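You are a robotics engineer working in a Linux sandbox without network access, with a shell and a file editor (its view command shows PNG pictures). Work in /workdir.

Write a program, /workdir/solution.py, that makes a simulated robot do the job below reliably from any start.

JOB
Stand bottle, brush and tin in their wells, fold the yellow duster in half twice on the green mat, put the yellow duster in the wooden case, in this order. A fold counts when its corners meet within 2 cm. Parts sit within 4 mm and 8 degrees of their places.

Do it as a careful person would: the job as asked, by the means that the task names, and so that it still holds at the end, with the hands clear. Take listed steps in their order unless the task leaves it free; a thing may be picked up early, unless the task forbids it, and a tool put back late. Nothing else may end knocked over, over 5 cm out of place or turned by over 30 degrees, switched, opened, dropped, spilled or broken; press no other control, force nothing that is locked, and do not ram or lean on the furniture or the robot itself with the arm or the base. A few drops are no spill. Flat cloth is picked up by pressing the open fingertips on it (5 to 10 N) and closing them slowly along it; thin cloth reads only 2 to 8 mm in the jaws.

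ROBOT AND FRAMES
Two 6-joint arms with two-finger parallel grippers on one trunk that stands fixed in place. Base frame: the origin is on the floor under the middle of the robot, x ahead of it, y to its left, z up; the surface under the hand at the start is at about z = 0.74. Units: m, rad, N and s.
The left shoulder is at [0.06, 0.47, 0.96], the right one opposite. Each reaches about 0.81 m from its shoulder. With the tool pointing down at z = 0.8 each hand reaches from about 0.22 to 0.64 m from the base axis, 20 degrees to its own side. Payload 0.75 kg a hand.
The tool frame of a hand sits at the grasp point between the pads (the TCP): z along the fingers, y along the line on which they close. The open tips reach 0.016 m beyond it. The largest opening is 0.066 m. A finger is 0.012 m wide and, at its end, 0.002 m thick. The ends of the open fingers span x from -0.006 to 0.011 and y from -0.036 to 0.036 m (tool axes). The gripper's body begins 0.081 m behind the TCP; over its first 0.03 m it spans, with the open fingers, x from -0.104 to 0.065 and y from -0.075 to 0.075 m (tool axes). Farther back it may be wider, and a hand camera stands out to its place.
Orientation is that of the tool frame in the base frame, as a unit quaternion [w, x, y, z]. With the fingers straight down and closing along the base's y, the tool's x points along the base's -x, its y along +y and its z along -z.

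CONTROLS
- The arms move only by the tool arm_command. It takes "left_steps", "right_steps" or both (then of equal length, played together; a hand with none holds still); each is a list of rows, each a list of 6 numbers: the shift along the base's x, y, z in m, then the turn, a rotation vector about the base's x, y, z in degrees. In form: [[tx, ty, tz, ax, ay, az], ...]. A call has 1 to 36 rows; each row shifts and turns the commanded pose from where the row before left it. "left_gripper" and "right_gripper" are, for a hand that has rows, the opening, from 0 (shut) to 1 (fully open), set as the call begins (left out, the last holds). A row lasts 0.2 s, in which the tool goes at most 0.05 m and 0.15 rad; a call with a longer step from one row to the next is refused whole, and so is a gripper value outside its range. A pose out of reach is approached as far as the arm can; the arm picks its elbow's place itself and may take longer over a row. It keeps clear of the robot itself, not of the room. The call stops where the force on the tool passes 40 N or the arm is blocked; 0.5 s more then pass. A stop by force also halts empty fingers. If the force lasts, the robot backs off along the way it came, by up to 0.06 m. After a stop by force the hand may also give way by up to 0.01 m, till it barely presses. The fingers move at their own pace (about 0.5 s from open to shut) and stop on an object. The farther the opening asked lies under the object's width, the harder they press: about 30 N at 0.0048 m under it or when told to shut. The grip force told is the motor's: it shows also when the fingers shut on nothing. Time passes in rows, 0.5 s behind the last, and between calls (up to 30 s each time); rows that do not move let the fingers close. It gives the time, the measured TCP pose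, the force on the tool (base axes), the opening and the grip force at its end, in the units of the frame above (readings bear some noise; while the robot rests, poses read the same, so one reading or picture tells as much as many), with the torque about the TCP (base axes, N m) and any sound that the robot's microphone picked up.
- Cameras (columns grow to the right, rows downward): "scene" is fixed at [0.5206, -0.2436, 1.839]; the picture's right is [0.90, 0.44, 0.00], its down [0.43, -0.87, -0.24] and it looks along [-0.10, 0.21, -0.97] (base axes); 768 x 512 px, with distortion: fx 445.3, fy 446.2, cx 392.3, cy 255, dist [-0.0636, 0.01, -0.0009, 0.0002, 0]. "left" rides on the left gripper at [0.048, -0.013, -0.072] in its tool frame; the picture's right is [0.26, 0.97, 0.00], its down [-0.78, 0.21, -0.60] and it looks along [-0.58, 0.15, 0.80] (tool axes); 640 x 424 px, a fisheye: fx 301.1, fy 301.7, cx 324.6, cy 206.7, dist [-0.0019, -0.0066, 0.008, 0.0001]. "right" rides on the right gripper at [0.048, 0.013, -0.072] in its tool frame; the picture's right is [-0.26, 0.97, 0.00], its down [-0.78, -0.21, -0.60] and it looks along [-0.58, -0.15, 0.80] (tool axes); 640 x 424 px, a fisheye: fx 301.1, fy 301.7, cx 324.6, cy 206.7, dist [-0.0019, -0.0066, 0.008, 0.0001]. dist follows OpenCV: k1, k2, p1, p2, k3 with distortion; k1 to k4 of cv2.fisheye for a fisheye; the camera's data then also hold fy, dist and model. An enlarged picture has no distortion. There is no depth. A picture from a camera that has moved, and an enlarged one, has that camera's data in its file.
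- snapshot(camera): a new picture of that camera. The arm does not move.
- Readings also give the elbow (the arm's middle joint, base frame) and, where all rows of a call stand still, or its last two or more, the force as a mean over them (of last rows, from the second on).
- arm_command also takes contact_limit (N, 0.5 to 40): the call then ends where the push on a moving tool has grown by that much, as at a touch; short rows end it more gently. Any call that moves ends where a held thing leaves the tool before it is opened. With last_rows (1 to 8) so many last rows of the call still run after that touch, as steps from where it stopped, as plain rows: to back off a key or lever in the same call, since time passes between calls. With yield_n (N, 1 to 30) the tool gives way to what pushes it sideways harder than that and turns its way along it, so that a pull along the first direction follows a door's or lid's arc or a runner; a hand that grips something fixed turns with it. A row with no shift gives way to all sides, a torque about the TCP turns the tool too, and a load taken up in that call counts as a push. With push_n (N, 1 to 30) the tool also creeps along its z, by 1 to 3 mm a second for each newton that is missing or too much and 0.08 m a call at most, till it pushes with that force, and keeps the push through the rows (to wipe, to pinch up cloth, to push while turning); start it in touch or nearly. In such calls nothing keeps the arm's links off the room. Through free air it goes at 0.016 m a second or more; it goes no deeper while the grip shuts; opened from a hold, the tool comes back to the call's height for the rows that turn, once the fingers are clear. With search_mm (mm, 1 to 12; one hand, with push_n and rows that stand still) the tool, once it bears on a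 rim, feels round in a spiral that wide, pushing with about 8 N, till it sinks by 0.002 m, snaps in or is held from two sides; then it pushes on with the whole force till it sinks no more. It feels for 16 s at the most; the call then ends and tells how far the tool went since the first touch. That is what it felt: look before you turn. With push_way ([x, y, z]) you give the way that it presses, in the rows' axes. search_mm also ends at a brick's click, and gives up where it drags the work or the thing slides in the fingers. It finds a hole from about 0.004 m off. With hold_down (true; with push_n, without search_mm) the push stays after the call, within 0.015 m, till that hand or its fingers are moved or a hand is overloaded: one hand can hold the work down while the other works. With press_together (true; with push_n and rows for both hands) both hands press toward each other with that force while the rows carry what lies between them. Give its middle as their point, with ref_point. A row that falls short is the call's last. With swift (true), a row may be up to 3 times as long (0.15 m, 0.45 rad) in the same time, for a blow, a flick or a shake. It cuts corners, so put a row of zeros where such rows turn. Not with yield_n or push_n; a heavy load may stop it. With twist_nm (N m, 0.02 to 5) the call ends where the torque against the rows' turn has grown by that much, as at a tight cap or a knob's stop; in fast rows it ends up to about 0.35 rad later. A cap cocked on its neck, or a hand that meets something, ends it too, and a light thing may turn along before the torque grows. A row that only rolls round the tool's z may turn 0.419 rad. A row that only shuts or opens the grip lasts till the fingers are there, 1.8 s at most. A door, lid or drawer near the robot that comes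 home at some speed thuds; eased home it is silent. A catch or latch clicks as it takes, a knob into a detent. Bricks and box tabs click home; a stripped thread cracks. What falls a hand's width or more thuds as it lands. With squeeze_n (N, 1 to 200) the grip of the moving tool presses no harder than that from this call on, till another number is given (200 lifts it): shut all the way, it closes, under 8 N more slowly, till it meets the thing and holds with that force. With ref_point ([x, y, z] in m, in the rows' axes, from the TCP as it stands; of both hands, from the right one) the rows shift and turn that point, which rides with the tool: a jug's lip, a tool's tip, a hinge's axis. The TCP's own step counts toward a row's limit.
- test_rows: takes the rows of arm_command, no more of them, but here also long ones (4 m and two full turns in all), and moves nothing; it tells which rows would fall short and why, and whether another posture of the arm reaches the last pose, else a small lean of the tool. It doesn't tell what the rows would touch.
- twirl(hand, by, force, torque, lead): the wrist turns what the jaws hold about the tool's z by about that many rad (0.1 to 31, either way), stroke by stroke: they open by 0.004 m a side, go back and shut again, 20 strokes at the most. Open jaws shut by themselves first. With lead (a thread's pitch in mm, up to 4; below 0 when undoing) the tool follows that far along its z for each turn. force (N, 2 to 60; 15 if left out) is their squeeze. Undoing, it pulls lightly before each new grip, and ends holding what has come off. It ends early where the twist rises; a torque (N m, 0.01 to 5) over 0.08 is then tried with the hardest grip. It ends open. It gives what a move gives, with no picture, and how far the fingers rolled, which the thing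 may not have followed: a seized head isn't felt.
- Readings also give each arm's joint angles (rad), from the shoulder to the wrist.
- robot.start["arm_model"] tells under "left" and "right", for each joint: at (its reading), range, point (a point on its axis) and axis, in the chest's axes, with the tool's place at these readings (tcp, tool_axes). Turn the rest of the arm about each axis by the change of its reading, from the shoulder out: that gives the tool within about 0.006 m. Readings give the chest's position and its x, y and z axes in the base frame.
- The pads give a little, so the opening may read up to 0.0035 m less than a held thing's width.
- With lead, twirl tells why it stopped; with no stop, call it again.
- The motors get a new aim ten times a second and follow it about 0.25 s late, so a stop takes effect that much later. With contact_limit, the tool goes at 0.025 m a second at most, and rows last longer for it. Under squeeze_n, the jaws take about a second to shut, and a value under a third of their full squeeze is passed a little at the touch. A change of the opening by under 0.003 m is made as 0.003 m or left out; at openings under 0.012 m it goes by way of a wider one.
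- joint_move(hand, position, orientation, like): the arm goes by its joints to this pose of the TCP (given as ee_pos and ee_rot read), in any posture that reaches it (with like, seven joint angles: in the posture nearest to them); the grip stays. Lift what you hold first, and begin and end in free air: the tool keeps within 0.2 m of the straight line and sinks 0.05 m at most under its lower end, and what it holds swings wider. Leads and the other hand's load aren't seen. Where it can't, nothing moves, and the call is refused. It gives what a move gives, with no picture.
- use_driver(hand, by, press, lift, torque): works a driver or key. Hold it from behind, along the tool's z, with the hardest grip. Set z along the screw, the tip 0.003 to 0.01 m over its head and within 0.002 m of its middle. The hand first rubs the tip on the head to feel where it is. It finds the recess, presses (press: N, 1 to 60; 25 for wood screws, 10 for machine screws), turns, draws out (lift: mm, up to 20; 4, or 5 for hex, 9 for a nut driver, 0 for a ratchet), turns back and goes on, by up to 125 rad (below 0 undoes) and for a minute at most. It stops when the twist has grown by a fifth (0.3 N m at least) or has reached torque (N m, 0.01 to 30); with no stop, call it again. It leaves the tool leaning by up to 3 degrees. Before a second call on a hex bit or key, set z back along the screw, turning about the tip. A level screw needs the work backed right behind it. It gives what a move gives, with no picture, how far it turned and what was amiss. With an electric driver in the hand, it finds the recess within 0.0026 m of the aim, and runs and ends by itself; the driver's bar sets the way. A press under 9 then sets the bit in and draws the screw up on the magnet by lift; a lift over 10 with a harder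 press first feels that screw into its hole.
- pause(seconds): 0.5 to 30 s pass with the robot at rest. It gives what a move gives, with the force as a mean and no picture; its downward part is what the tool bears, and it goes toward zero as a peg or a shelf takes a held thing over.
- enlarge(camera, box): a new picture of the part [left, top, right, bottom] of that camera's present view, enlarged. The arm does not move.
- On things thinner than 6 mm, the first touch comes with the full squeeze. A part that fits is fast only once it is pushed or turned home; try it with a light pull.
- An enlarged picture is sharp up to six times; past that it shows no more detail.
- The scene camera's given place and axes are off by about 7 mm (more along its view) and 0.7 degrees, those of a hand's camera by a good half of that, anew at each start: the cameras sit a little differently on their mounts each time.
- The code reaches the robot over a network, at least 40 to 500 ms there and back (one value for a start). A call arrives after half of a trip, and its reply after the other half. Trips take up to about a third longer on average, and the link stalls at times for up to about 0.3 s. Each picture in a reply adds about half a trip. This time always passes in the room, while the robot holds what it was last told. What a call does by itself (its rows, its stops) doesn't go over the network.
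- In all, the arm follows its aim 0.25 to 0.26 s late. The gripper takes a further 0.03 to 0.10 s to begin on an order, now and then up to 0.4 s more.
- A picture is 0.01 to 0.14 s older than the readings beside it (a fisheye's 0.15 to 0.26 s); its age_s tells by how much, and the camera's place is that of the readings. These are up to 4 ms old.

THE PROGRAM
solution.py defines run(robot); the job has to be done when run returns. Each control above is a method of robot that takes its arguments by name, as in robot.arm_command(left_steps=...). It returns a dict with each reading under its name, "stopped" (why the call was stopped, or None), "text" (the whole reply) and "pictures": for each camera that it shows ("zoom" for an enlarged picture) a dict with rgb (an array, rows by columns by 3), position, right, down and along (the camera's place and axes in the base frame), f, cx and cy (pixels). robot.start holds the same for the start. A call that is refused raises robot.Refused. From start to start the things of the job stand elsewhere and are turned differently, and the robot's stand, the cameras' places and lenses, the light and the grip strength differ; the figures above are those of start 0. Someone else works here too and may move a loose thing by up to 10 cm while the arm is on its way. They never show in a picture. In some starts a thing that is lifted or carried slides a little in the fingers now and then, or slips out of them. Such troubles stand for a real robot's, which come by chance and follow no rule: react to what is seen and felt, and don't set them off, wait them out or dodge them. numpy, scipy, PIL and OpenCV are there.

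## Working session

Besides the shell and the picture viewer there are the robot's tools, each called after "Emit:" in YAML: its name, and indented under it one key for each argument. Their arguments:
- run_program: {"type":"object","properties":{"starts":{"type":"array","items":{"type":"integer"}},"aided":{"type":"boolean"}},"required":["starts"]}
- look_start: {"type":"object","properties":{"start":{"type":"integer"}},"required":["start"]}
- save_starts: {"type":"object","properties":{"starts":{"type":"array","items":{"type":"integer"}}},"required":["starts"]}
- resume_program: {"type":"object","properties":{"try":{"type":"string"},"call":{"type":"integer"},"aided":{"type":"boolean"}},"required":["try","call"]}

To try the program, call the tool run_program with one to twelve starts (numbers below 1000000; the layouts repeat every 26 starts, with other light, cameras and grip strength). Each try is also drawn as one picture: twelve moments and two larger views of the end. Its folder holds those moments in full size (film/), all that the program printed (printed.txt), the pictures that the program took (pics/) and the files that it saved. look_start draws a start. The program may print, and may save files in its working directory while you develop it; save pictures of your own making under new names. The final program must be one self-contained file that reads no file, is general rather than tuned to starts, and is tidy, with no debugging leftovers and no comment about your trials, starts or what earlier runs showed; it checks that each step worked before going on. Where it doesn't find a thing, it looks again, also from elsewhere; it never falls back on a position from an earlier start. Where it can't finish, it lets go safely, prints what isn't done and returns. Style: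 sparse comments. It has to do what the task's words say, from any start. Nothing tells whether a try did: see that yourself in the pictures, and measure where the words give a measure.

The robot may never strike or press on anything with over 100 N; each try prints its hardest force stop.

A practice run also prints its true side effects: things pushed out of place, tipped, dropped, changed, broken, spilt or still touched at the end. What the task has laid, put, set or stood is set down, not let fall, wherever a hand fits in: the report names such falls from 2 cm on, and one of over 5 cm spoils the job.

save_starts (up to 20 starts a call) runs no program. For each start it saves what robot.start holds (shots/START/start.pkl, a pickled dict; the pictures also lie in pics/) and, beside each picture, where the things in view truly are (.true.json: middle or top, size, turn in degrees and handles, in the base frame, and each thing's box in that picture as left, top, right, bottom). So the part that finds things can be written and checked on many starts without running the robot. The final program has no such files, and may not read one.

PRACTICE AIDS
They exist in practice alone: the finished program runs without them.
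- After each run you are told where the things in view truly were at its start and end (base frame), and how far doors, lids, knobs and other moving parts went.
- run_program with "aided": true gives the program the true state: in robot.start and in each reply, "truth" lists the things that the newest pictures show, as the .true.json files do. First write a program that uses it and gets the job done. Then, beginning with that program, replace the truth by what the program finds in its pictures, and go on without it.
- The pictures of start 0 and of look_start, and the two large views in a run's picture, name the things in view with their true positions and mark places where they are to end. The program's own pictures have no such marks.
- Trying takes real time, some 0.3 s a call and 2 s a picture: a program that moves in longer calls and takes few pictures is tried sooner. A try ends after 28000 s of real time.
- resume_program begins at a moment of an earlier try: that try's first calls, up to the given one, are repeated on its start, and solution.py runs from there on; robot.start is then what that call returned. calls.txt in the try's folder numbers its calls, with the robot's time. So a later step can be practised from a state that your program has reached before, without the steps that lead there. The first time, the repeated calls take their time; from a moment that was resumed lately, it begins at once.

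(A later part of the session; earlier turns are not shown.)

```bash
cd /workdir; cat src/b_arm.py
```

```text
# ---------------------------------------------------------------- arms

JOINT_PLAY = np.array([0.5, 0.5, 1.0, 2.0, 2.0, 3.0]) / 1e3
FULL_OPEN = 0.066


def friction_leads(q):
    """How far the command has to lead joints that turn back, and joints that turn ahead."""
    wrist = UPPER_ARM * np.sin(q[1] + ELBOW_KINK) + FOREARM * np.sin(q[1] + q[2])
    hand = HAND * (np.sin(q[1] + q[2]) * np.cos(q[4]) + np.cos(q[1] + q[2]) * np.sin(q[4]) * np.cos(q[3]))
    return np.array([[-2.0, -3 - 74 * wrist - 23 * hand, -14.0, -3.0, -3.5, -3.5],
                     [1.5, 9 - 26 * wrist - 25 * hand, -1.0, 3.0, 3.5, 3.0]]) / 1e3


def slack(q):
    """How far a posture is from the stretched arm, the straight wrist and the joints' ends (rad)."""
    return min(q[2] - 0.45, 2.95 - q[2], q[4] - 0.28, 2.15 - q[4], 2.9 - abs(q[3]), 2.9 - abs(q[5]), 1.25 - q[1])


def tip_offset(R, width=0.0):
    """From the TCP to the middle of the fingertips, at the height of their lowest corner."""
    tips = np.array([[x, y * width / 2, 0.016] for x in (-0.0015, 0.0085) for y in (-1, 1)]) @ R.T
    return at_height(tips.mean(0), tips[:, 2].min())


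def on_tips(point, R, width=0.0):
    return Pose(point - tip_offset(R, width), R)


class Arm:
    """One arm. Poses and joint angles are the true ones: the readings corrected by the surveyed offsets."""

    def __init__(self, rig, side):
        self.rig, self.side = rig, side
        self.sign = 1 if side == "left" else -1
        self.offsets, self.mount_error = np.zeros(6), np.zeros(6)
        self.mount = self.read.inv() @ Picture(rig.state["pictures"][side]).told
        self.way, self.learned = np.zeros(6), np.zeros((2, 6))
        self.command, self.q = self.read, self.joints

    def reading(self, name):
        return self.rig.state[f"{self.side}_{name}"]

    @property
    def read(self):
        w, x, y, z = self.reading("ee_rot")
        return Pose(self.reading("ee_pos"), Rotation.from_quat([x, y, z, w]).as_matrix())

    @property
    def joints(self):
        return inverse(self.side, self.read) + self.offsets

    @property
    def pose(self):
        return forward(self.side, self.joints)

    @property
    def aim(self):
        return forward(self.side, self.q)

    @property
    def width(self):
        return self.reading("grip_width")

    @property
    def tip(self):
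        pose = self.pose
        return pose.p + tip_offset(pose.R, self.width)

    @property
    def camera(self):
        return self.mount.nudged(self.mount_error)

    def rebase(self, learn=True):
        """Take up the path from where the arm has got to; a free arm also shows its friction."""
        self.q = self.joints
        lead = inverse(self.side, self.command) + self.offsets - self.q
        back, ahead = friction_leads(self.q) + self.learned
        way = 2 * (lead - back) / np.maximum(ahead - back, 1e-3) - 1
        if learn:
            way = np.where(np.abs(self.way) == 1, self.way * 2, way)
            self.learned += [(way < -1) * (lead - back), (way > 1) * (lead - ahead)]
            overlap = np.maximum(np.diff(friction_leads(self.q) + self.learned, axis=0)[0] * -1 + 1e-3, 0)
            self.learned += [-overlap * (way > 1), overlap * (way < -1)]
        self.way = np.clip(way, -1, 1)

    def resync(self):
        self.command = self.read
        self.learned[:] = 0
        self.rebase(learn=False)

    def commands(self, path):
        out = []
        for q in path:
            self.way = np.clip(self.way + (q - self.q) / JOINT_PLAY, -1, 1)
            self.q = q
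            back, ahead = friction_leads(q) + self.learned
            out.append(forward(self.side, q - self.offsets + back + (ahead - back) * (self.way + 1) / 2))
        return out

    def reach(self, point, R, width=0.0):
        """A pose with the fingertips at the point, leaning away from R only as far as the reach demands."""
        axis = np.cross(UP, flat(heading(SHOULDER[self.side] - point)))
        best, most = None, -np.inf
        for lean in sorted(np.arange(-0.4, 0.85, 0.025), key=abs):
            pose = on_tips(point, rot(axis * lean) @ R, width)
            room = slack(inverse(self.side, pose))
            if room > 0.12:
                return pose
            if room > most:
                best, most = pose, room
        print('out of reach', self.side, point, most)  #dev
        return best

    def swing(self, pose, step=0.04):
        """Joint path straight through joint space."""
        goal = inverse(self.side, pose)
        fine = [forward(self.side, q) for q in np.linspace(self.q, goal, 9)]
        gaps = np.array([a.gap(b) for a, b in zip(fine, fine[1:])])
        n = int(8 * max(norm(gaps[:, :3]).max() / step, norm(gaps[:, 3:]).max() / min(0.13, 4 * step))) + 1
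        return list(np.linspace(self.q, goal, n + 1)[1:])

    def follow(self, poses, step=0.04, **options):
        return self.rig.move({self: poses}, step, **options)

    def grip(self, width, rows=1, **options):
        return self.rig.play({self: [self.q] * rows}, grips={self: width}, **options)

    def look(self):
        pic = Picture(self.rig.robot.snapshot(camera=self.side)["pictures"][self.side])
        pic.q = inverse(self.side, pic.told @ self.mount.inv())
        pic.tool = forward(self.side, pic.q + self.offsets)
        pic.pose = pic.tool @ self.camera
        pic.hidden = finger_mask(pic, self.width)
        return pic


class Rig:
    def __init__(self, robot):
        self.robot, self.state = robot, robot.start
        self.left, self.right = self.arms = Arm(self, "left"), Arm(self, "right")
        self.overview = Picture(robot.start["pictures"]["scene"])

    def send(self, rows, grips=None, **options):
        """Run rows of [shift, turn]; returns why they were stopped, or None."""
        options.update({arm.side + "_gripper": float(np.clip(w / FULL_OPEN, 0, 1)) for arm, w in (grips or {}).items()})
        steps = {arm.side + "_steps": [[round(float(v), 7) for v in np.r_[g[:3], np.degrees(g[3:])]] for g in gaps]
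                 for arm, gaps in rows.items()}
        for i in range(0, len(next(iter(rows.values()))), 36):
            self.state = self.robot.arm_command(**{name: r[i:i + 36] for name, r in steps.items()}, **options)
            if self.state["stopped"]:
                print('STOP', self.state["stopped"][11:90])  #dev
                for arm in rows:
                    arm.resync()
                return self.state["stopped"]
        return None

    def play(self, paths, rest=0, holding=False, **options):
        """Run joint paths side by side. Unless something is held, go on where a thing leaves the fingers."""
        n = max(len(path) for path in paths.values()) + rest
        paths = {arm: path + path[-1:] * (n - len(path)) for arm, path in paths.items()}
        for _ in range(3):
            rows = {arm: [] for arm in paths}
            for poses in zip(*[arm.commands(path) for arm, path in paths.items()]):
                gaps = [arm.command.gap(pose) for arm, pose in zip(paths, poses)]
                parts = int(max(max(norm(g[:3]) / 0.049, norm(g[3:]) / 0.147) for g in gaps)) + 1
                for arm, pose, gap in zip(paths, poses, gaps):
                    rows[arm] += [gap / parts] * parts
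                    arm.command = pose
            stop = self.send(rows, **options)
            if not stop or holding or "left the tool" not in stop:
                break
            done = sum(norm(np.array(path) - arm.q) for arm, path in paths.items()).argmin()
            paths = {arm: path[done:] for arm, path in paths.items()}
        return stop

    def move(self, routes, step=0.03, free=True, **options):
        """Straight lines through the poses, the arms keeping in step."""
        if free:
            for arm in routes:
                arm.rebase()
        paths, last = {arm: [] for arm in routes}, [arm.aim for arm in routes]
        for poses in zip(*routes.values()):
            gaps = [a.gap(b) for a, b in zip(last, poses)]
            n = int(max(max(norm(g[:3]) / step, norm(g[3:]) / 0.1) for g in gaps)) + 1
            for arm, start, gap in zip(routes, last, gaps):
                paths[arm] += [inverse(arm.side, start.nudged(gap * (i + 1) / n)) for i in range(n)]
            last = poses
        return self.play(paths, **options)

    def nudge(self, gaps, n=2, rest=1, **options):
        """Shift and turn the commands as they stand, keeping the press of arms that are in touch."""
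        gaps = {arm: np.r_[gap, np.zeros(6 - len(gap))] for arm, gap in gaps.items()}
        n = max(n, int(max(max(norm(g[:3]) / 0.04, norm(g[3:]) / 0.12) for g in gaps.values())) + 1)
        for arm, gap in gaps.items():
            arm.command, arm.q = arm.command.nudged(gap), inverse(arm.side, arm.aim.nudged(gap))
        return self.send({arm: [gap / n] * n + [0 * gap] * rest for arm, gap in gaps.items()}, **options)

    def settle(self, goals, within=0.002, tries=2, **options):
        for _ in range(tries):
            if max(norm(arm.pose.p - pose.p) for arm, pose in goals.items()) > within:
                self.move({arm: [pose] for arm, pose in goals.items()}, 0.008, **options)

    def land(self, goals, depth, grips=None):
        """Set the fingertips down at the goals and press by aiming that much deeper."""
        self.move({arm: [pose + UP * 0.035, pose + UP * 0.014] for arm, pose in goals.items()}, grips=grips)
        self.move({arm: [pose + UP * 0.012, pose + UP * 0.004] for arm, pose in goals.items()}, 0.004)
        for arm in goals:
            arm.rebase()
        self.nudge({arm: arm.pose.gap(pose - UP * depth) for arm, pose in goals.items()}, 3, 2)

    def lift(self, arms, height, **options):
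        for arm in arms:
            arm.q = arm.joints
        self.move({arm: [arm.aim + UP * 0.004, arm.aim + UP * 0.012] for arm in arms}, 0.006, False, **options)
        return self.move({arm: [arm.aim + UP * (height - 0.012)] for arm in arms}, 0.02, False, **options)

    def travel(self, goals, step=0.04, **options):
        for arm in goals:
            arm.rebase()
        return self.play({arm: arm.swing(pose, step) for arm, pose in goals.items()}, **options)

    def aside(self, *arms):
        return self.travel({a: Pose([0.3, a.sign * 0.5, 0.98], tool_axes(-a.sign * 0.3)) for a in arms or self.arms})

    def park(self, *arms, **options):
        return self.travel({a: Pose([0.24, a.sign * 0.66, 1.0], tool_axes(a.sign * 0.3)) for a in arms or self.arms},
                           **options)

    def look(self, points=None):
        """A picture from the scene camera, enlarged on the points if there are any."""
        if points is None:
            pic = Picture(self.robot.snapshot(camera="scene")["pictures"]["scene"])
        else:
            pic = Picture(self.robot.enlarge(camera="scene", box=self.overview.box(points, 3))["pictures"]["zoom"])
        pic.pose = self.overview.pose
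        return pic
```

```bash
cd /workdir; cat src/f_cloth.py; cat dev.py; cat mk.sh tail.py
```

```text
# ---------------------------------------------------------------- the duster

EIGHTH = np.pi / 4
HAND_BODY = np.vstack([corners_of([0, 0, -0.115], [0.04, 0.075, 0.035]), corners_of([-0.052, 0, -0.12], [0.052, 0.028, 0.04]),
                       corners_of([0.033, 0.005, -0.088], [0.033, 0.02, 0.023])])


def clear_of_table(pose, gap=0.012):
    return pose + UP * max(0.0, TABLE + gap - (pose @ HAND_BODY)[:, 2].min())


def opened(mask, size):
    return cv2.morphologyEx(mask.astype(np.uint8), cv2.MORPH_OPEN, np.ones((size, size))) > 0


def grown(mask, size):
    return cv2.dilate(mask.astype(np.uint8), cv2.getStructuringElement(cv2.MORPH_ELLIPSE, (size, size))) > 0


class Outline:
    """The duster's outline on the mat around a point, and which parts of it are truly its edge."""

    def __init__(self, pic, middle, half, z=0.002):
        view = TopView(pic, middle - half, middle + half, TABLE + z, 0.001)
        red, warm, light = sample(tones(cv2.GaussianBlur(pic.rgb, (0, 0), 1)), view.pixels).transpose(2, 0, 1)
        open_view = view.seen & (sample(pic.hidden, view.pixels) == 0)
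        green = open_view & (red < -0.08) & (warm > -0.05) & (light > 3.7)
        if green.sum() < 200:
            raise Trouble("the mat is not in sight")
        red, warm, light = (t - np.median(t[green]) for t in (red, warm, light))
        lit = view.seen & (light > np.where(open_view, -0.7, -0.15))
        not_mat = lit & (red > 0.06) & (red + warm + 0.6 * light.clip(0) > 0.3)
        yellow = opened(not_mat & (warm > 1.2 * red - 0.2), 3)
        cloth = opened(yellow | (not_mat & (light > 0.3) & grown(yellow, 13)), 3)
        cloth |= ~grown(~grown(cloth, 15), 15) & (red > 0.06)
        labels = cv2.connectedComponents(cloth.astype(np.uint8))[1]
        worth = np.bincount(labels.ravel(), (warm.clip(0.05, 0.5) * cloth).ravel())
        if worth.max() < 20:
            raise Trouble("the duster is not in sight")
        self.view, self.mask = view, (labels == worth.argmax()).astype(np.uint8)
        self.area = self.mask.sum() * view.cell ** 2
        rim = max(cv2.findContours(self.mask, cv2.RETR_EXTERNAL, cv2.CHAIN_APPROX_NONE)[0], key=len)[:, 0]
        mat = view.seen & (red < 0.1) & (np.abs(warm) < 0.25) & (light > np.where(open_view, -1.0, -0.5))
        other = opened(~mat & ~cloth, 3) | ~view.seen
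        other[[0, -1]] = other[:, [0, -1]] = True
        self.sure = ~grown(other, 7)[rim[:, 1], rim[:, 0]]
        self.points = np.c_[view.low + rim[:, ::-1] * view.cell, np.full(len(rim), TABLE)]

    def box(self, yaw):
        """The heading nearest to yaw of the outline's sides, and its corners from the near left, anticlockwise."""
        yaw += wrap(np.radians(cv2.minAreaRect(self.points[:, :2].astype(np.float32))[2]) - yaw, np.pi / 2)
        return yaw, np.array([self.points[(self.points @ flat(yaw + k * EIGHTH)).argmax()] for k in (3, -3, -1, 1)])

    def corner(self, near, out, reach=0.035):
        offsets = self.points - near
        i = np.where(norm(offsets) < reach, offsets @ out, -1).argmax()
        return self.points[i] + out * 0.001 if self.sure[i] and norm(offsets[i]) < reach - 0.003 else None

    def square(self, near, ways, span=(0.015, 0.1), reach=0.03):
        """Where two edges meet that run from about near along the two ways, and how far they are turned."""
        points = self.points[self.sure]
        corner, turn = near, 0.0
        for width in (reach, 0.012, 0.006, 0.004):
            a, b = (rot_z(turn) @ way for way in ways)
            rows, gaps = [], []
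            for k, (along, across) in enumerate([(a, b), (b, a)]):
                run, off = (points - corner) @ along, (points - corner) @ across
                on = (run > span[0]) & (run < span[1]) & (np.abs(off) < width)
                if on.sum() < 12:
                    return None, 0.0
                on &= np.abs(off - np.median(off[on])) < 0.008
                lever = run[on] * (np.cross(UP, along) @ across)
                rows.append(np.c_[np.tile(np.eye(2)[k], (on.sum(), 1)), lever])
                gaps.append(off[on])
            x = np.linalg.lstsq(np.vstack(rows + [[0, 0, 0.05]]), np.concatenate(gaps + [[0]]), rcond=None)[0]
            corner, turn = corner + x[0] * b + x[1] * a, turn + x[2]
        return corner, turn

    def edge(self, near, out, half=0.01, reach=0.04):
        """How far beyond near the edge that faces out lies."""
        offsets = self.points[self.sure] - near
        on = (np.abs(offsets @ np.cross(UP, out)) < half) & (np.abs(offsets @ out) < reach)
        return np.median(offsets[on] @ out) if on.sum() > 5 else None


class Duster:
    DEPTH = 0.022
    SLACK, WIDE = 0.008, 0.004
    HEM, YAW = np.array([0.378, -0.075, TABLE]), EIGHTH

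    def __init__(self, rig):
        self.rig = rig

    def overview(self, middle, half):
        self.rig.aside()
        return Outline(self.rig.look(corners_of(middle, [half, half, 0])), middle, half)

    def find_corner(self, arm, near, out, reach=0.035):
        try:
            return Outline(arm.look(), near, 0.12).corner(near, out, reach)
        except Trouble:
            return None

    def scoop(self, goals, opening):
        """Press the open fingers on the mat on both sides of a corner, and close them on it."""
        rig = self.rig
        rig.land(goals, 0.003, {arm: opening for arm in goals})
        for _ in range(3):
            rig.nudge({arm: np.zeros(3) for arm in goals}, 7, 0, grips={arm: 0 for arm in goals}, squeeze_n=30)
            if max(arm.width for arm in goals) < 0.012:
                break
        for arm in goals:
            arm.resync()
        print('scoop', ['%.0f:%.1f' % ((a.tip[2] - TABLE) * 1e3, a.width * 1e3) for a in goals])  #dev
        return all(0.0008 < arm.width < 0.012 for arm in goals)

    def holding(self, arm, corner, yaw, back=0.0):
        """The pose of a hand that holds its corner of the hem, with the duster lying toward yaw."""
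        inward = yaw - arm.sign * EIGHTH
        return arm.reach(corner + flat(inward) * self.DEPTH, tool_axes(inward, 0.14 - back))

    def carry_hem(self, span, route, step=0.03, back=0.0, **options):
        routes = {arm: [self.holding(arm, middle + flat(yaw + np.pi / 2) * arm.sign * span / 2, yaw, back)
                        for middle, yaw in route] for arm in self.rig.arms}
        if self.rig.move(routes, step, holding=True, **options) or min(arm.width for arm in routes) < 0.0003:
            raise Trouble("the duster slipped out of a hand")

    def take_hem(self, corners, yaw):
        rig = self.rig
        corners = dict(zip(rig.arms, corners))
        rig.travel({arm: self.holding(arm, k, yaw) + UP * 0.045 for arm, k in corners.items()},
                   grips={arm: FULL_OPEN for arm in corners}, rest=1)
        todo = rig.arms
        for _ in range(3):
            for arm in todo:
                seen = self.find_corner(arm, corners[arm], -flat(yaw - arm.sign * EIGHTH), 0.07)
                if seen is None:
                    raise Trouble("a corner of the duster is not where it was seen")
                corners[arm] = seen
            self.scoop({arm: self.holding(arm, corners[arm], yaw) for arm in todo}, FULL_OPEN)
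            todo = [arm for arm in todo if not 0.0008 < arm.width < 0.008]
            if not todo:
                return corners[rig.left], corners[rig.right]
            rig.lift(todo, 0.045, grips={arm: FULL_OPEN for arm in todo}, rest=1)
        raise Trouble("the duster's corners could not be picked up")

    def first_fold(self, corners, yaw):
        """Hang the duster from its near corners, lay its lower half down, and bring the held corners back over it."""
        rig = self.rig
        drop = norm(corners[2:].mean(0) - corners[:2].mean(0)) - 0.7 * self.DEPTH
        a, b = self.take_hem(corners[:2], yaw)
        middle, span = (a + b) / 2, norm(a - b) - self.SLACK
        hem, u = self.HEM, flat(self.YAW)
        print('span', round(norm(a - b) * 1e3), round(norm(rig.left.tip - rig.right.tip) * 1e3))  #dev
        self.carry_hem(span, [(middle + UP * 0.025, yaw)], 0.008, free=False)
        print(round(norm(rig.left.tip - rig.right.tip) * 1e3))  #dev
        self.carry_hem(span, [(middle + drop * (0.25 * flat(yaw) + 0.6 * UP), yaw),
                              ((middle + hem) / 2 + drop * 0.15 * flat(yaw) + UP * (drop + 0.025), (yaw + self.YAW) / 2),
                              (hem - u * 0.04 + UP * (drop + 0.025), self.YAW)], rest=5)
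        self.carry_hem(span, [(hem + u * ahead + UP * high, self.YAW) for ahead, high in
                              [(-0.015, drop - 0.005), (0.05, drop - 0.04), (0.09, drop - 0.05), (0.55 * drop, 0.46 * drop)]], 0.02)
        middle, yaw = hem + u * 0.046, self.YAW
        self.carry_hem(span, [(middle + u * 0.09 + UP * 0.09, yaw)], 0.015)
        for ahead in (0.025, 0.005, 0.05):
            self.carry_hem(span, [(middle + u * ahead + UP * 0.05, yaw)], 0.015, back=0.3, rest=1)
            below = {arm: self.find_corner(arm, middle + np.cross(UP, u) * arm.sign * span / 2,
                                           -flat(yaw - arm.sign * EIGHTH), 0.07) for arm in rig.arms}
            if all(k is not None for k in below.values()):
                break
        k = true_corners(rig); print('below', [None if v is None else mm(v - k[i], yaw) for v, i in zip(below.values(), (3, 2))], 'prior', mm(k[3] - middle, yaw), mm(k[2] - middle, yaw))  #dev
        if any(k is None for k in below.values()):
            raise Trouble("the duster's lower corners are not in sight")
        middle, across = (below[rig.left] + below[rig.right]) / 2, unit(below[rig.left] - below[rig.right])
        yaw = heading(across) - np.pi / 2
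        goals = {arm: k + across * arm.sign * self.WIDE for arm, k in below.items()}
        self.carry_hem(span, [(middle + flat(yaw) * 0.01 + UP * 0.035, yaw), (middle + UP * 0.018, yaw)], 0.012)
        rig.settle({arm: self.holding(arm, k + UP * 0.014, yaw) for arm, k in goals.items()})
        rig.move({arm: [self.holding(arm, k + UP * 0.006, yaw)] for arm, k in goals.items()}, 0.006)
        print('tips', [mm(a.tip - k, yaw) for a, k in below.items()], [a.width for a in below]); gaps(rig, 'h1', yaw, [(0, 3), (1, 2)])  #dev
        rig.play({arm: [arm.q] * 4 for arm in goals}, grips={arm: 0.02 for arm in goals})
        rig.move({arm: [arm.aim - flat(yaw - arm.sign * EIGHTH) * 0.004 + UP * 0.02, arm.aim + UP * 0.06] for arm in goals},
                 0.01, False)
        return below, yaw

    def peel_route(self, arm, start, pivot, end, s, v, n=12):
        """The held corner swings about the pivot on a circle that leans toward the spine, turning over as it goes."""
        first, last = Pose(start, tool_axes(heading(s + v), 0.75)), Pose(start, tool_axes(heading(s - v), -0.8))
        side = v * np.cos(0.58) + UP * np.sin(0.58)
        angles = [np.arctan2((p - pivot) @ v, (pivot - p) @ s) for p in (start, end)]

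        def circle(t):
            angle = np.interp(t, [0, 1], angles)
            return pivot + 0.107 * (side * np.sin(angle) - s * np.cos(angle))

        route = []
        for t in np.linspace(0, 1, n + 1)[1:]:
            point = circle(t) + (start - circle(0)) * max(0, 1 - 3 * t) + (end - circle(1)) * max(0, 3 * t - 2)
            point = point + s * 0.025 * np.sin(min(2 * t, 1) * np.pi)
            route.append(clear_of_table(arm.reach(point, first.toward(last, min(1, 1.15 * t)).R)))
        return route

    def second_fold(self, corner, target):
        rig, arm = self.rig, self.rig.right
        s = unit(target - corner)
        v = np.cross(UP, s)
        inward = unit(s + v)
        axes = tool_axes(heading(inward), 0.75)
        rig.travel({arm: arm.reach(corner + inward * 0.018, tool_axes(heading(inward), 0.2)) + UP * 0.05},
                   grips={arm: FULL_OPEN}, rest=1)
        corner = self.find_corner(arm, corner, -inward)
        if corner is None:
            raise Trouble("a corner of the duster is not where it was seen")
        point = corner + inward * 0.018
        arm.follow([arm.reach(point, axes) + UP * 0.04])
        if not self.scoop({arm: arm.reach(point, axes, FULL_OPEN)}, FULL_OPEN):
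            raise Trouble("the duster's corners could not be picked up")
        arm.follow([arm.reach(point + UP * 0.012, axes)], 0.008, free=False)
        pivot = (corner + target) / 2
        route = self.peel_route(arm, point + UP * 0.012, pivot, target - s * 0.046 + v * 0.022 + UP * 0.018, s, v)
        for i in range(0, len(route), 3):
            arm.follow(route[i:i + 3], 0.015, rest=1)
        watcher = rig.left
        rig.travel({watcher: watcher.reach(pivot + v * 0.03 - s * 0.015 + UP * 0.14, tool_axes(heading(s), 0.1))},
                   grips={watcher: FULL_OPEN}, rest=1)
        target = servo(self, arm, watcher, target, s, v)  #dev
        arm.grip(0.009, 6)
        at, out = arm.aim, unit(s - v)
        arm.follow([at + out * 0.03, at + out * 0.05 + UP * 0.02, at + out * 0.06 + UP * 0.06], 0.008)
        return target, s, v
import os, builtins
def print(*a):
    if '/runs/' in os.getcwd():
        with open('log.txt','a') as f: builtins.print(*a,file=f)
    else: builtins.print(*a)
START=int(os.getcwd().split('start')[-1]) if '/runs/' in os.getcwd() else 0
np.set_printoptions(precision=3,suppress=True,linewidth=200)
import pickle, json
def dump(tag,arm,goal=None):
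    r=arm.pose; s=''
    if goal is not None: g=goal.gap(r); s=f'err {np.round(g[:3]*1e3,1)} {np.round(np.degrees(g[3:]),1)}'
    print(tag,arm.side[0],'t',arm.rig.state['t'],r.p.round(4),s,'F',arm.reading('force'),'w',arm.width,arm.rig.state['stopped'] or '')
def thing(r,name,key='centre'):
    return next((t for t in r['truth'] if t['name']==name and key in t),None)
def cube(c,r):
    return np.array(c)+np.array([[a,b,d] for a in(-1,1) for b in(-1,1) for d in(-1,1)])*r
def load(path):
    p=json.load(open(path+'.json')); p['rgb']=cv2.imread(path+'.png')[...,::-1].copy(); return Picture(p)
def save_state(rig,case,name='state.pkl',**more):
    o=rig.overview
    pickle.dump(dict(arms=[(a.offsets,a.mount_error,a.mount.p,a.mount.R) for a in rig.arms],case=(case.p,case.R),view=(o.pose.p,o.pose.R),start=rig.robot.start,**more),open(name,'wb'))
def restore(robot,path):
    d=pickle.load(open(path,'rb')); now=robot.start; robot.start=d['start']; rig=Rig(robot); robot.start=now
    rig.state=robot.pause(seconds=.5)
    for a,(o,m,p,R) in zip(rig.arms,d['arms']):
        a.offsets,a.mount_error,a.mount=o,m,Pose(p,R); a.resync()
    rig.overview.pose=Pose(*d['view'])
    return rig,Pose(*d['case']),d
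def surveyed(robot):
    rig=Rig(robot); rig.park(); f=f'/workdir/cache/{START}.pkl'
    if os.path.exists(f):
        d=pickle.load(open(f,'rb'))
        for a,(o,m,p,R) in zip(rig.arms,d['arms']):
            a.q=a.q+o-a.offsets; a.offsets,a.mount_error=o,m
        rig.overview.pose=Pose(*d['view']); return rig,Pose(*d['case'])
    sv=Survey(rig,find_case(rig)); sv.run(); save_state(rig,sv.case); return rig,sv.case
def true_corners(rig):
    t=thing(rig.robot.enlarge(camera='scene',box=rig.overview.box(cube([.42,.05,TABLE],[.25,.35,0]))),'yellow duster'); rig.true=np.array(t['own_corners']); return rig.true
def mm(v,yaw=0): return (np.asarray(v)@rot_z(yaw)*1e3).round().astype(int).tolist()
def gaps(rig,tag,yaw,pairs):
    k=true_corners(rig); d=k[:,None]-k; print(tag,[mm(k[i]-k[j],yaw) for i,j in pairs],*(['max %.0f/%.0f'%(norm(d[...,:2]).max()*1e3,norm(d).max()*1e3)] if len(pairs)>2 else []))
def keep(pic,name,**more):
    pickle.dump(dict(pic=pic.__dict__|dict(rgb=pic.rgb,pose=(pic.pose.p,pic.pose.R),told=None,tool=(pic.tool.p,pic.tool.R) if hasattr(pic,'tool') else None),**more),open(name+'.pkl','wb'))
def fetch(path):
    d=pickle.load(open(path,'rb')); p=Picture.__new__(Picture); p.__dict__.update(d['pic']); p.pose=p.told=Pose(*p.pose); p.tool=p.tool and Pose(*p.tool); return p,d
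def slide(rig,case,goal):
    L=rig.left; way=case.R.T@unit(goal-case.p); best=None
    for w in (way,-way):
        p=w/np.abs(w[:2]/(CASE_HALF-WALL/2)).max()
        side=0 if abs(p[0])>CASE_HALF[0]-WALL else 1
        p[1-side]=np.clip(p[1-side],*[(-.105,.045),(-.08,.08)][1-side])
        d=norm(case@p-SHOULDER['left'])
        if best is None or d<best[0]: best=d,p,side
    _,p,side=best; R=tool_axes(case.yaw+[-np.pi/2,0][side]); p=case@p+UP*.013
    P=L.reach(p,R); rig.travel({L:P+UP*.1},grips={L:.035}); L.follow([P+UP*.03,P],.02); L.grip(0,4)
    L.follow([L.reach(p+(goal-case.p)*t,R) for t in np.linspace(0,1,5)[1:]],.015,free=False); L.grip(.03,3); L.follow([L.aim+UP*.1],free=False)
#!/bin/bash
cd /workdir; cat src/[a-y]_*.py dev.py "$@" tail.py > solution.py; python3 -m py_compile solution.py

_run=run
def run(robot):
    import traceback
    try: _run(robot)
    except Exception as e: print('EXC',repr(e),[(f.name,f.lineno) for f in traceback.extract_tb(e.__traceback__)[-3:]])
```

```bash
cd /workdir; cat src/c_fit.py; cat src/d_survey.py
```

```text
# ---------------------------------------------------------------- fitting shapes to pictures

def tones(rgb):
    """Log red/green, log green/blue and log brightness."""
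    v = np.log(np.asarray(rgb, np.float32) + 6)
    return np.stack([v[..., 0] - v[..., 1], v[..., 1] - v[..., 2], v.mean(-1)], -1)


def sample(image, pixels):
    uv = np.asarray(pixels, np.float32)
    grid = uv.reshape(len(uv), -1, 2)
    out = cv2.remap(image, grid[..., 0], grid[..., 1], cv2.INTER_LINEAR, borderMode=cv2.BORDER_REPLICATE)
    return out.reshape(uv.shape[:-1] + image.shape[2:])


class Edges:
    """Points on a shape's edges, with their direction, a way into the shape and the tone step to expect."""

    def __init__(self):
        self.parts = []

    def add(self, points, along, inward, step, keep=True):
        rows = np.hstack([np.broadcast_to(v, points.shape) for v in (points, along, inward, step)])
        self.parts.append(rows[np.broadcast_to(keep, len(rows))])

    def table(self):
        return np.vstack(self.parts).reshape(-1, 4, 3).transpose(1, 0, 2)


class Fit:
    def __init__(self, pose, info, share, count, error):
        self.pose, self.info, self.share, self.count, self.error = pose, info, share, count, error


def seen_edges(pic, shape, pose, hidden):
    points, along, inward, step = shape(pose.inv() @ pic.pose.p).table()
    uv = pic.project(pose @ points)
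    t = unit(pic.project(pose @ (points + 1e-4 * along)) - uv)
    n = t[:, ::-1] * [-1, 1]
    n *= np.sign(((pic.project(pose @ (points + 1e-4 * inward)) - uv) * n).sum(1))[:, None]
    keep = pic.holds(uv, 4) & ((pose @ points - pic.pose.p) @ pic.pose.R[:, 2] > 0.01)
    if hidden is not None:
        keep &= sample(hidden, uv) == 0
    return points[keep], uv[keep], n[keep], step[keep]


def pixel_slopes(pic, pose, points, uv, spread):
    return np.stack([pic.project(pose.nudged(s * 1e-3) @ points) - uv for s in spread.T], -1) * 1e3


def search_shape(pic, shape, pose, spread, hidden):
    """Cross-entropy search, coarse to fine, for the pose whose edges show the expected contrast."""
    rng = np.random.default_rng(0)
    k = spread.shape[1]
    mean, cov = np.zeros(k), np.eye(k)
    for _ in range(7):
        at = pose.nudged(spread @ mean)
        points, uv, n, step = seen_edges(pic, shape, at, hidden)
        if len(points) < 12:
            break
        few = slice(None, None, len(points) // 160 + 1)
        points, uv, n, step = points[few], uv[few], n[few], step[few]
        slopes = pixel_slopes(pic, at, points, uv, spread)
        tries = rng.multivariate_normal(np.zeros(k), cov, 900)
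        moves = np.einsum("ijk,mk->mij", slopes, tries)
        scale = np.clip(0.5 * np.sqrt(((moves * n).sum(-1) ** 2).mean()), 1.5, 12)
        image = tones(cv2.GaussianBlur(pic.rgb, (0, 0), scale / 2))
        contrast = sample(image, uv + moves + scale * n) - sample(image, uv + moves - scale * n)
        score = np.clip((contrast * step).sum(-1), -0.3, 1).mean(1) - 0.002 * ((tries + mean) ** 2).sum(1)
        best = tries[np.argsort(-score)[:40]]
        mean, cov = mean + best.mean(0), 0.8 * np.cov(best.T).reshape(k, k) + 0.12 * cov
    return mean


def match_edges(image, uv, n, step, reach):
    """Offset along each normal of the nearest edge with the expected tone step; NaN where there is none."""
    s = np.arange(-reach - 2, reach + 2.25, 0.5)
    line = uv[:, None] + s[:, None] * n[:, None]
    side = n[:, None, ::-1] * [-1, 1]
    rgb = sum(sample(image, line + d * side) for d in (-1.5, -0.5, 0.5, 1.5)) / 4
    tone = (tones(rgb) * step[:, None]).sum(-1)
    contrast = tone[:, 8:] - tone[:, :-8]
    slope = norm(rgb[:, 6:-2] - rgb[:, 2:-6])
    s = s[4:-4]
    peak = (slope[:, 1:-1] >= slope[:, :-2]) & (slope[:, 1:-1] > slope[:, 2:]) & (contrast[:, 1:-1] > 0.35)
    worth = np.minimum(contrast, 1.5) * np.sqrt(slope) * np.exp(-0.7 * (s / reach) ** 2)
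    i, rows = np.where(peak, worth[:, 1:-1], -1).argmax(1) + 1, np.arange(len(uv))
    a, b, c = slope[rows, i - 1], slope[rows, i], slope[rows, i + 1]
    return np.where(peak.any(1), s[i] + 0.25 * (c - a) / np.maximum(2 * b - a - c, 1e-6), np.nan)


def fit_shape(pic, shape, pose, spread, hidden=None, search=True):
    """Fit a shape to a picture. The columns of spread are the likely shifts and turns of its pose."""
    spread = np.diag(spread) if np.ndim(spread) == 1 else spread
    spread = spread[:, norm(spread.T) > 0]
    u = search_shape(pic, shape, pose, spread, hidden) if search else np.zeros(spread.shape[1])
    image = cv2.GaussianBlur(pic.rgb.astype(np.float32), (0, 0), 0.7)
    for reach in (6, 4, 3, 2.5):
        at = pose.nudged(spread @ u)
        points, uv, n, step = seen_edges(pic, shape, at, hidden)
        offset = match_edges(image, uv, n, step, reach) if len(points) else np.zeros(0)
        found = np.isfinite(offset)
        if found.sum() < 8:
            return Fit(pose, np.zeros((6, 6)), 0.0, 0, np.inf)
        full = np.einsum("ijk,ij->ik", pixel_slopes(pic, at, points, uv, np.eye(6) * 0.01), n)[found] * 100
        slopes, offset, du = full @ spread, offset[found], np.zeros(len(u))
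        for width in np.array([1, 0.6, 0.4, 0.3]) * reach:
            weight = 0.25 / (1 + ((offset - slopes @ du) / width) ** 2) ** 2
            normal = slopes.T @ (slopes * weight[:, None]) + np.eye(len(u))
            du = np.linalg.solve(normal, slopes.T @ (weight * offset) - u)
        u = u + du
    left = np.abs(offset - slopes @ du)
    good = left < 1.5
    return Fit(pose.nudged(spread @ u), full.T @ (full * weight[:, None]), good.sum() / len(points),
               int(good.sum()), np.sqrt(np.mean(np.minimum(left, 1.5) ** 2)))


def sway(pic, pose, shift, turn):
    """The spread of a shape's seeming pose that comes from an uncertain camera."""
    spread = np.diag([shift] * 3 + [turn] * 3)
    spread[:3, 3:] = turn * np.cross(np.eye(3), pose.p - pic.pose.p).T
    return spread


# ---------------------------------------------------------------- shapes of the case and the parts

CASE_HALF, CASE_HIGH, WALL, FLOOR = np.array([0.13, 0.105]), 0.028, 0.006, 0.005
INSERT_X, INSERT_TOP = 0.0672, 0.019
WELL_X = 0.097
WELL_Y = {"bottle": 0.0735, "brush": 0.0019, "tin": -0.0716}
PLAY = 0.0013
BOTTLE_R, TIN_R = 0.016, 0.02
BRUSH_HALF = np.array([0.04, 0.015])

WOOD_ON_MAT = np.array([3.0, 0, 0])
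FOAM_ON_WOOD = np.array([-3.0, -2.5, -0.4])
LIGHTER = np.array([0, 0, 4.0])


def ring(radius, z, n=40):
    a = np.arange(n) * 2 * np.pi / n
    out = np.c_[np.cos(a), np.sin(a), 0 * a]
    return out * radius + UP * z, np.cross(UP, out), out


def rectangle(half, z, gap=0.004, trim=0.003):
    rows = []
    for k in range(4):
        out, along = flat(k * np.pi / 2), flat((k + 1) * np.pi / 2)
        length = half[1 - k % 2] - trim
        for s in np.linspace(-length, length, int(2 * length / gap) + 1):
            rows.append([out * half[k % 2] + along * s + UP * z, along, out])
    return np.array(rows).transpose(1, 0, 2)


def grazing(eye, points, along, out, radius):
    """The outline of a rounded edge whose axis runs through the points."""
    n = unit(np.cross(along, points - eye))
    n *= np.sign((n * out).sum(1))[:, None]
    return points + radius * n, n


RIM = rectangle(CASE_HALF - WALL / 2, CASE_HIGH - WALL / 2, 0.006, 0.008)
FOOT = rectangle(CASE_HALF - WALL / 2, WALL / 2, 0.006, 0.008)
INSERT_HALF = np.array([(CASE_HALF[0] - WALL - INSERT_X) / 2, CASE_HALF[1] - WALL])
INSERT = rectangle(INSERT_HALF, INSERT_TOP, 0.003)
WELL_RIMS = {"bottle": ring(BOTTLE_R + PLAY, INSERT_TOP), "tin": ring(TIN_R + PLAY, INSERT_TOP, 48),
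             "brush": rectangle(BRUSH_HALF[::-1] + PLAY, INSERT_TOP, 0.003)}


def facing(eye, points, out):
    return (unit(eye - points) * out).sum(1)


def case_shape(eye, filled=()):
    edges = Edges()
    points, along, out = RIM
    outline, n = grazing(eye, points, along, out, WALL / 2)
    edges.add(outline, along, -n, WOOD_ON_MAT, facing(eye, outline, out) < -0.02)
    points, along, out = FOOT
    edges.add(grazing(eye, points, along, -UP, WALL / 2)[0], along, UP, WOOD_ON_MAT, facing(eye, points, out) > 0.1)

    def at_level(points, z):
        return points + (eye - points) * ((z - points[:, 2]) / (eye[2] - points[:, 2]))[:, None]

    def over_rim(points):
        return (np.abs(at_level(points, CASE_HIGH - 0.001)[:, :2]) < CASE_HALF - WALL + 1e-4).all(1)

    points, along, out = INSERT
    points = points + [INSERT_X + INSERT_HALF[0], 0, 0]
    front = (out[:, 0] < -0.5) & (facing(eye, points, out) > 0)
    edges.add(points, along, -out, FOAM_ON_WOOD, ~front & over_rim(points))
    edges.add(points, along, -out, LIGHTER, front & (facing(eye, points, out) > 0.2) & over_rim(points))
    points = points - UP * (INSERT_TOP - FLOOR)
    edges.add(points, along, UP, FOAM_ON_WOOD, front & over_rim(points))

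    for name, (points, along, out) in WELL_RIMS.items():
        if name in filled:
            continue
        middle = np.array([WELL_X, WELL_Y[name], 0])

        def within(p):
            if name == "brush":
                return (np.abs(p - middle)[:, :2] < BRUSH_HALF[::-1] + PLAY).all(1)
            return norm((p - middle)[:, :2]) < norm(points[0, :2])

        top = points + middle
        low = top - UP * (INSERT_TOP - FLOOR)
        on_floor = within(at_level(top, FLOOR))
        edges.add(top, along, out, FOAM_ON_WOOD, on_floor & over_rim(top))
        edges.add(top, along, out, LIGHTER, ~on_floor & (np.abs(facing(eye, top, out)) > 0.2) & over_rim(top))
        edges.add(low, along, out, FOAM_ON_WOOD, within(at_level(low, INSERT_TOP)) & over_rim(low))
    return edges


# ---------------------------------------------------------------- finding the case, and surveying the robot on it

def corners_of(middle, half):
    signs = np.array([[a, b, c] for a in (-1, 1) for b in (-1, 1) for c in (-1, 1)])
    return np.asarray(middle, float) + signs * half


class TopView:
    """A picture redrawn on a level plane; rows run along x, columns along y."""

    def __init__(self, pic, low, high, z, cell):
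        self.low, self.z, self.cell = np.array(low[:2], float), z, cell
        x, y = np.meshgrid(np.arange(low[0], high[0], cell), np.arange(low[1], high[1], cell), indexing="ij")
        self.points = np.stack([x, y, 0 * x + z], -1)
        self.pixels = pic.project(self.points)
        self.seen = pic.holds(self.pixels) & ((self.points - pic.pose.p) @ pic.pose.R[:, 2] > 0)
        self.rgb = sample(pic.rgb, self.pixels)

    def point(self, column, row):
        return np.r_[self.low + self.cell * np.array([row, column]), self.z]


def case_guesses(pic):
    view = TopView(pic, [0.1, -0.5], [0.9, 0.6], TABLE + INSERT_TOP, 0.004)
    red, warm, _ = tones(cv2.GaussianBlur(view.rgb, (0, 0), 0.7)).transpose(2, 0, 1)
    green = np.clip((0.1 - red) / 0.12, 0, 1)
    wood = np.clip((red + warm - 0.42) / 0.2, 0, 1) * np.clip((red - 0.15) / 0.1, 0, 1)
    foam = (1 - green) * np.clip((0.62 - red - warm) / 0.15, 0, 1)
    x, y = np.mgrid[-46:47, -46:47] * view.cell
    found = []
    for yaw in np.radians(np.arange(0, 360, 10)):
        u, v = x * np.cos(yaw) + y * np.sin(yaw), y * np.cos(yaw) - x * np.sin(yaw)
        out = np.maximum(np.abs(u) - CASE_HALF[0], np.abs(v) - CASE_HALF[1])
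        holes = (np.abs(u - WELL_X) < 0.019) & (np.abs(v) < 0.092)
        zones = [(green, (out > 0.005) & (out < 0.02)), (wood, (out < -0.008) & (u < INSERT_X - 0.006)),
                 (foam, (out < -WALL) & (u > INSERT_X) & ~holes)]
        score = sum(cv2.filter2D(m * view.seen, -1, (z / z.sum()).astype(np.float32), borderType=0) for m, z in zones)
        _, best, _, at = cv2.minMaxLoc(score)
        found.append((best, Pose(at_height(view.point(*at), TABLE), rot_z(yaw))))
    return [pose for _, pose in sorted(found, key=lambda f: -f[0])[:4]]


def level_spread(shift, turn):
    return np.array([shift, shift, 0, 0, 0, turn])


def finger_shape(eye):
    edges = Edges()
    lines = [([5.9, 28.1, 3], [-11.5, 32.9, -45], 22, [1, 0, 0]), ([14, 30.7, 3], [19.7, 42.7, -25], 22, [-1, 0, 0]),
             ([5.9, 28.1, 3], [14, 28.1, 3], 8, [0, 0, -1])]
    for mirror in ([1e-3, 1e-3, 1e-3], [1e-3, -1e-3, 1e-3]):
        for a, b, n, inward in lines:
            points = np.linspace(a, b, n + 2)[1:-1] * mirror
            edges.add(points, unit(points[1] - points[0]), inward, -0.6 * LIGHTER)
    return edges


def finger_mask(pic, width, grow=0.002):
    """Where the fingers hide the view of their hand's camera."""
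    mask = np.zeros(pic.rgb.shape[:2], np.uint8)
    blade = np.array([[-1.5, 0, 16], [8.5, 0, 16], [8.5, 2, 16], [-17, 0, -58], [-17, 25, -58], [19, 0, -40],
                      [19, 22, -40]]) / 1e3
    root = corners_of([0.009, 0.015, -0.053], [0.026, 0.012, 0.008])
    for mirror in ([1, 1, 1], [1, -1, 1]):
        for part in (blade, root):
            points = (part + [0, width / 2, 0]) * mirror
            points = (points[:, None] + corners_of([0, 0, 0], grow)).reshape(-1, 3)
            hull = cv2.convexHull(np.clip(pic.project(pic.tool @ points), -3e3, 3e3).astype(np.int32))
            cv2.fillConvexPoly(mask, hull, 255)
    return mask


class Survey:
    """Joint offsets, camera mounts and the case's place, adjusted together to all sights of the case."""

    SPREAD = np.r_[([0.015, 0.008, 0.008, 0.04, 0.02, 0.03] + [0.003] * 3 + [0.005] * 3) * 2,
                   [0.005] * 3, [0.008] * 3, 0.05, 0.05, 0.2]

    def __init__(self, rig, case):
        self.rig, self.first, self.case = rig, case, case
        self.sights, self.u = [], np.zeros(len(self.SPREAD))

    def add(self, pic, fit, arm=None, fingers=False):
        axes = np.kron(np.eye(2), pic.pose.R)
        doubt = np.linalg.inv(axes.T @ fit.info @ axes + np.eye(6)) + np.diag([0.0005] * 3 + [0.001] * 3) ** 2
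        weights = np.linalg.cholesky(np.linalg.inv(doubt)).T
        self.sights.append((arm, arm and pic.q, fingers, pic.pose.inv() @ fit.pose, weights))

    def unpack(self, u):
        x = u * self.SPREAD
        return ({arm: x[12 * i:12 * i + 12] for i, arm in enumerate(self.rig.arms)},
                self.rig.overview.told.nudged(x[24:30]), self.first.nudged(np.r_[x[30:32], 0, 0, 0, x[32]]))

    def misfit(self, u):
        errors, overview, case = self.unpack(u)
        out = [u]
        for arm, q, fingers, seen, weights in self.sights:
            camera = arm.mount.nudged(errors[arm][6:]) if arm else overview
            if arm and not fingers:
                camera = forward(arm.side, q + errors[arm][:6]) @ camera
            out.append(weights @ seen.gap(camera.inv() @ (Pose() if fingers else case)))
        return np.concatenate(out)

    def solve(self):
        self.u = least_squares(self.misfit, self.u, loss="soft_l1", f_scale=2.5, max_nfev=12).x
        errors, self.rig.overview.pose, self.case = self.unpack(self.u)
        for arm, x in errors.items():
            arm.q = arm.q + x[:6] - arm.offsets
            arm.offsets, arm.mount_error = x[:6], x[6:]

    def views(self, arm, count=5):
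        """Reachable poses, as unlike as can be, from which the hand sees the case."""
        rng = np.random.default_rng(0)
        options = []
        for _ in range(700):
            axes = tool_axes(rng.uniform(-1.7, 1.7), rng.uniform(-0.15, 0.5)) @ rot_z(rng.uniform(-0.3, 0.3))
            sight = axes @ arm.mount.R @ unit(np.array([0, -0.33, 1]))
            eye = self.case @ [0.02, 0, 0] + rng.uniform(-0.04, 0.04, 3) * [1, 1, 0]
            eye = eye + sight * rng.uniform(0.21, 0.3) / min(sight[2], -0.1)
            pose = Pose(eye - axes @ arm.mount.p, axes)
            q = inverse(arm.side, pose)
            if slack(q) > 0.1 and pose.p[2] > TABLE + 0.14 and pose.p[0] > 0.27 and sight[2] < -0.55:
                options.append(q)
        options, chosen = np.array(options), []
        while len(options) and len(chosen) < count:
            others = np.array(chosen or [options.mean(0)])
            chosen.append(options[norm(options[:, None] - others).min(1).argmax()])
        return [forward(arm.side, q) for q in sorted(chosen, key=lambda q: q[5])]

    def run(self):
        pic = self.rig.look(self.case @ corners_of([0, 0, 0.015], [0.15, 0.12, 0.015]))
        fit = fit_shape(pic, case_shape, self.case, sway(pic, self.case, 0.005, 0.008))
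        if fit.share > 0.4:
            self.add(pic, fit)
        for arm in self.rig.arms[::-1]:
            for pose in self.views(arm):
                self.rig.travel({arm: pose}, rest=1)
                pic = arm.look()
                fit = fit_shape(pic, case_shape, self.case, sway(pic, self.case, 0.008, 0.045), pic.hidden)
                if fit.share > 0.55 and fit.count > 150:
                    self.add(pic, fit, arm)
                fit = fit_shape(pic, finger_shape, pic.tool, sway(pic, pic.tool, 0.003, 0.004))
                if fit.share > 0.8:
                    self.add(pic, fit, arm, fingers=True)
            self.solve()
            self.rig.park(arm)


def find_case(rig):
    pic = rig.look()
    fits = [fit_shape(pic, case_shape, pose, level_spread(0.008, 0.08)) for pose in case_guesses(pic)]
    best = max(fits, key=lambda fit: fit.share)
    return best.pose if best.share > 0.4 else None
```

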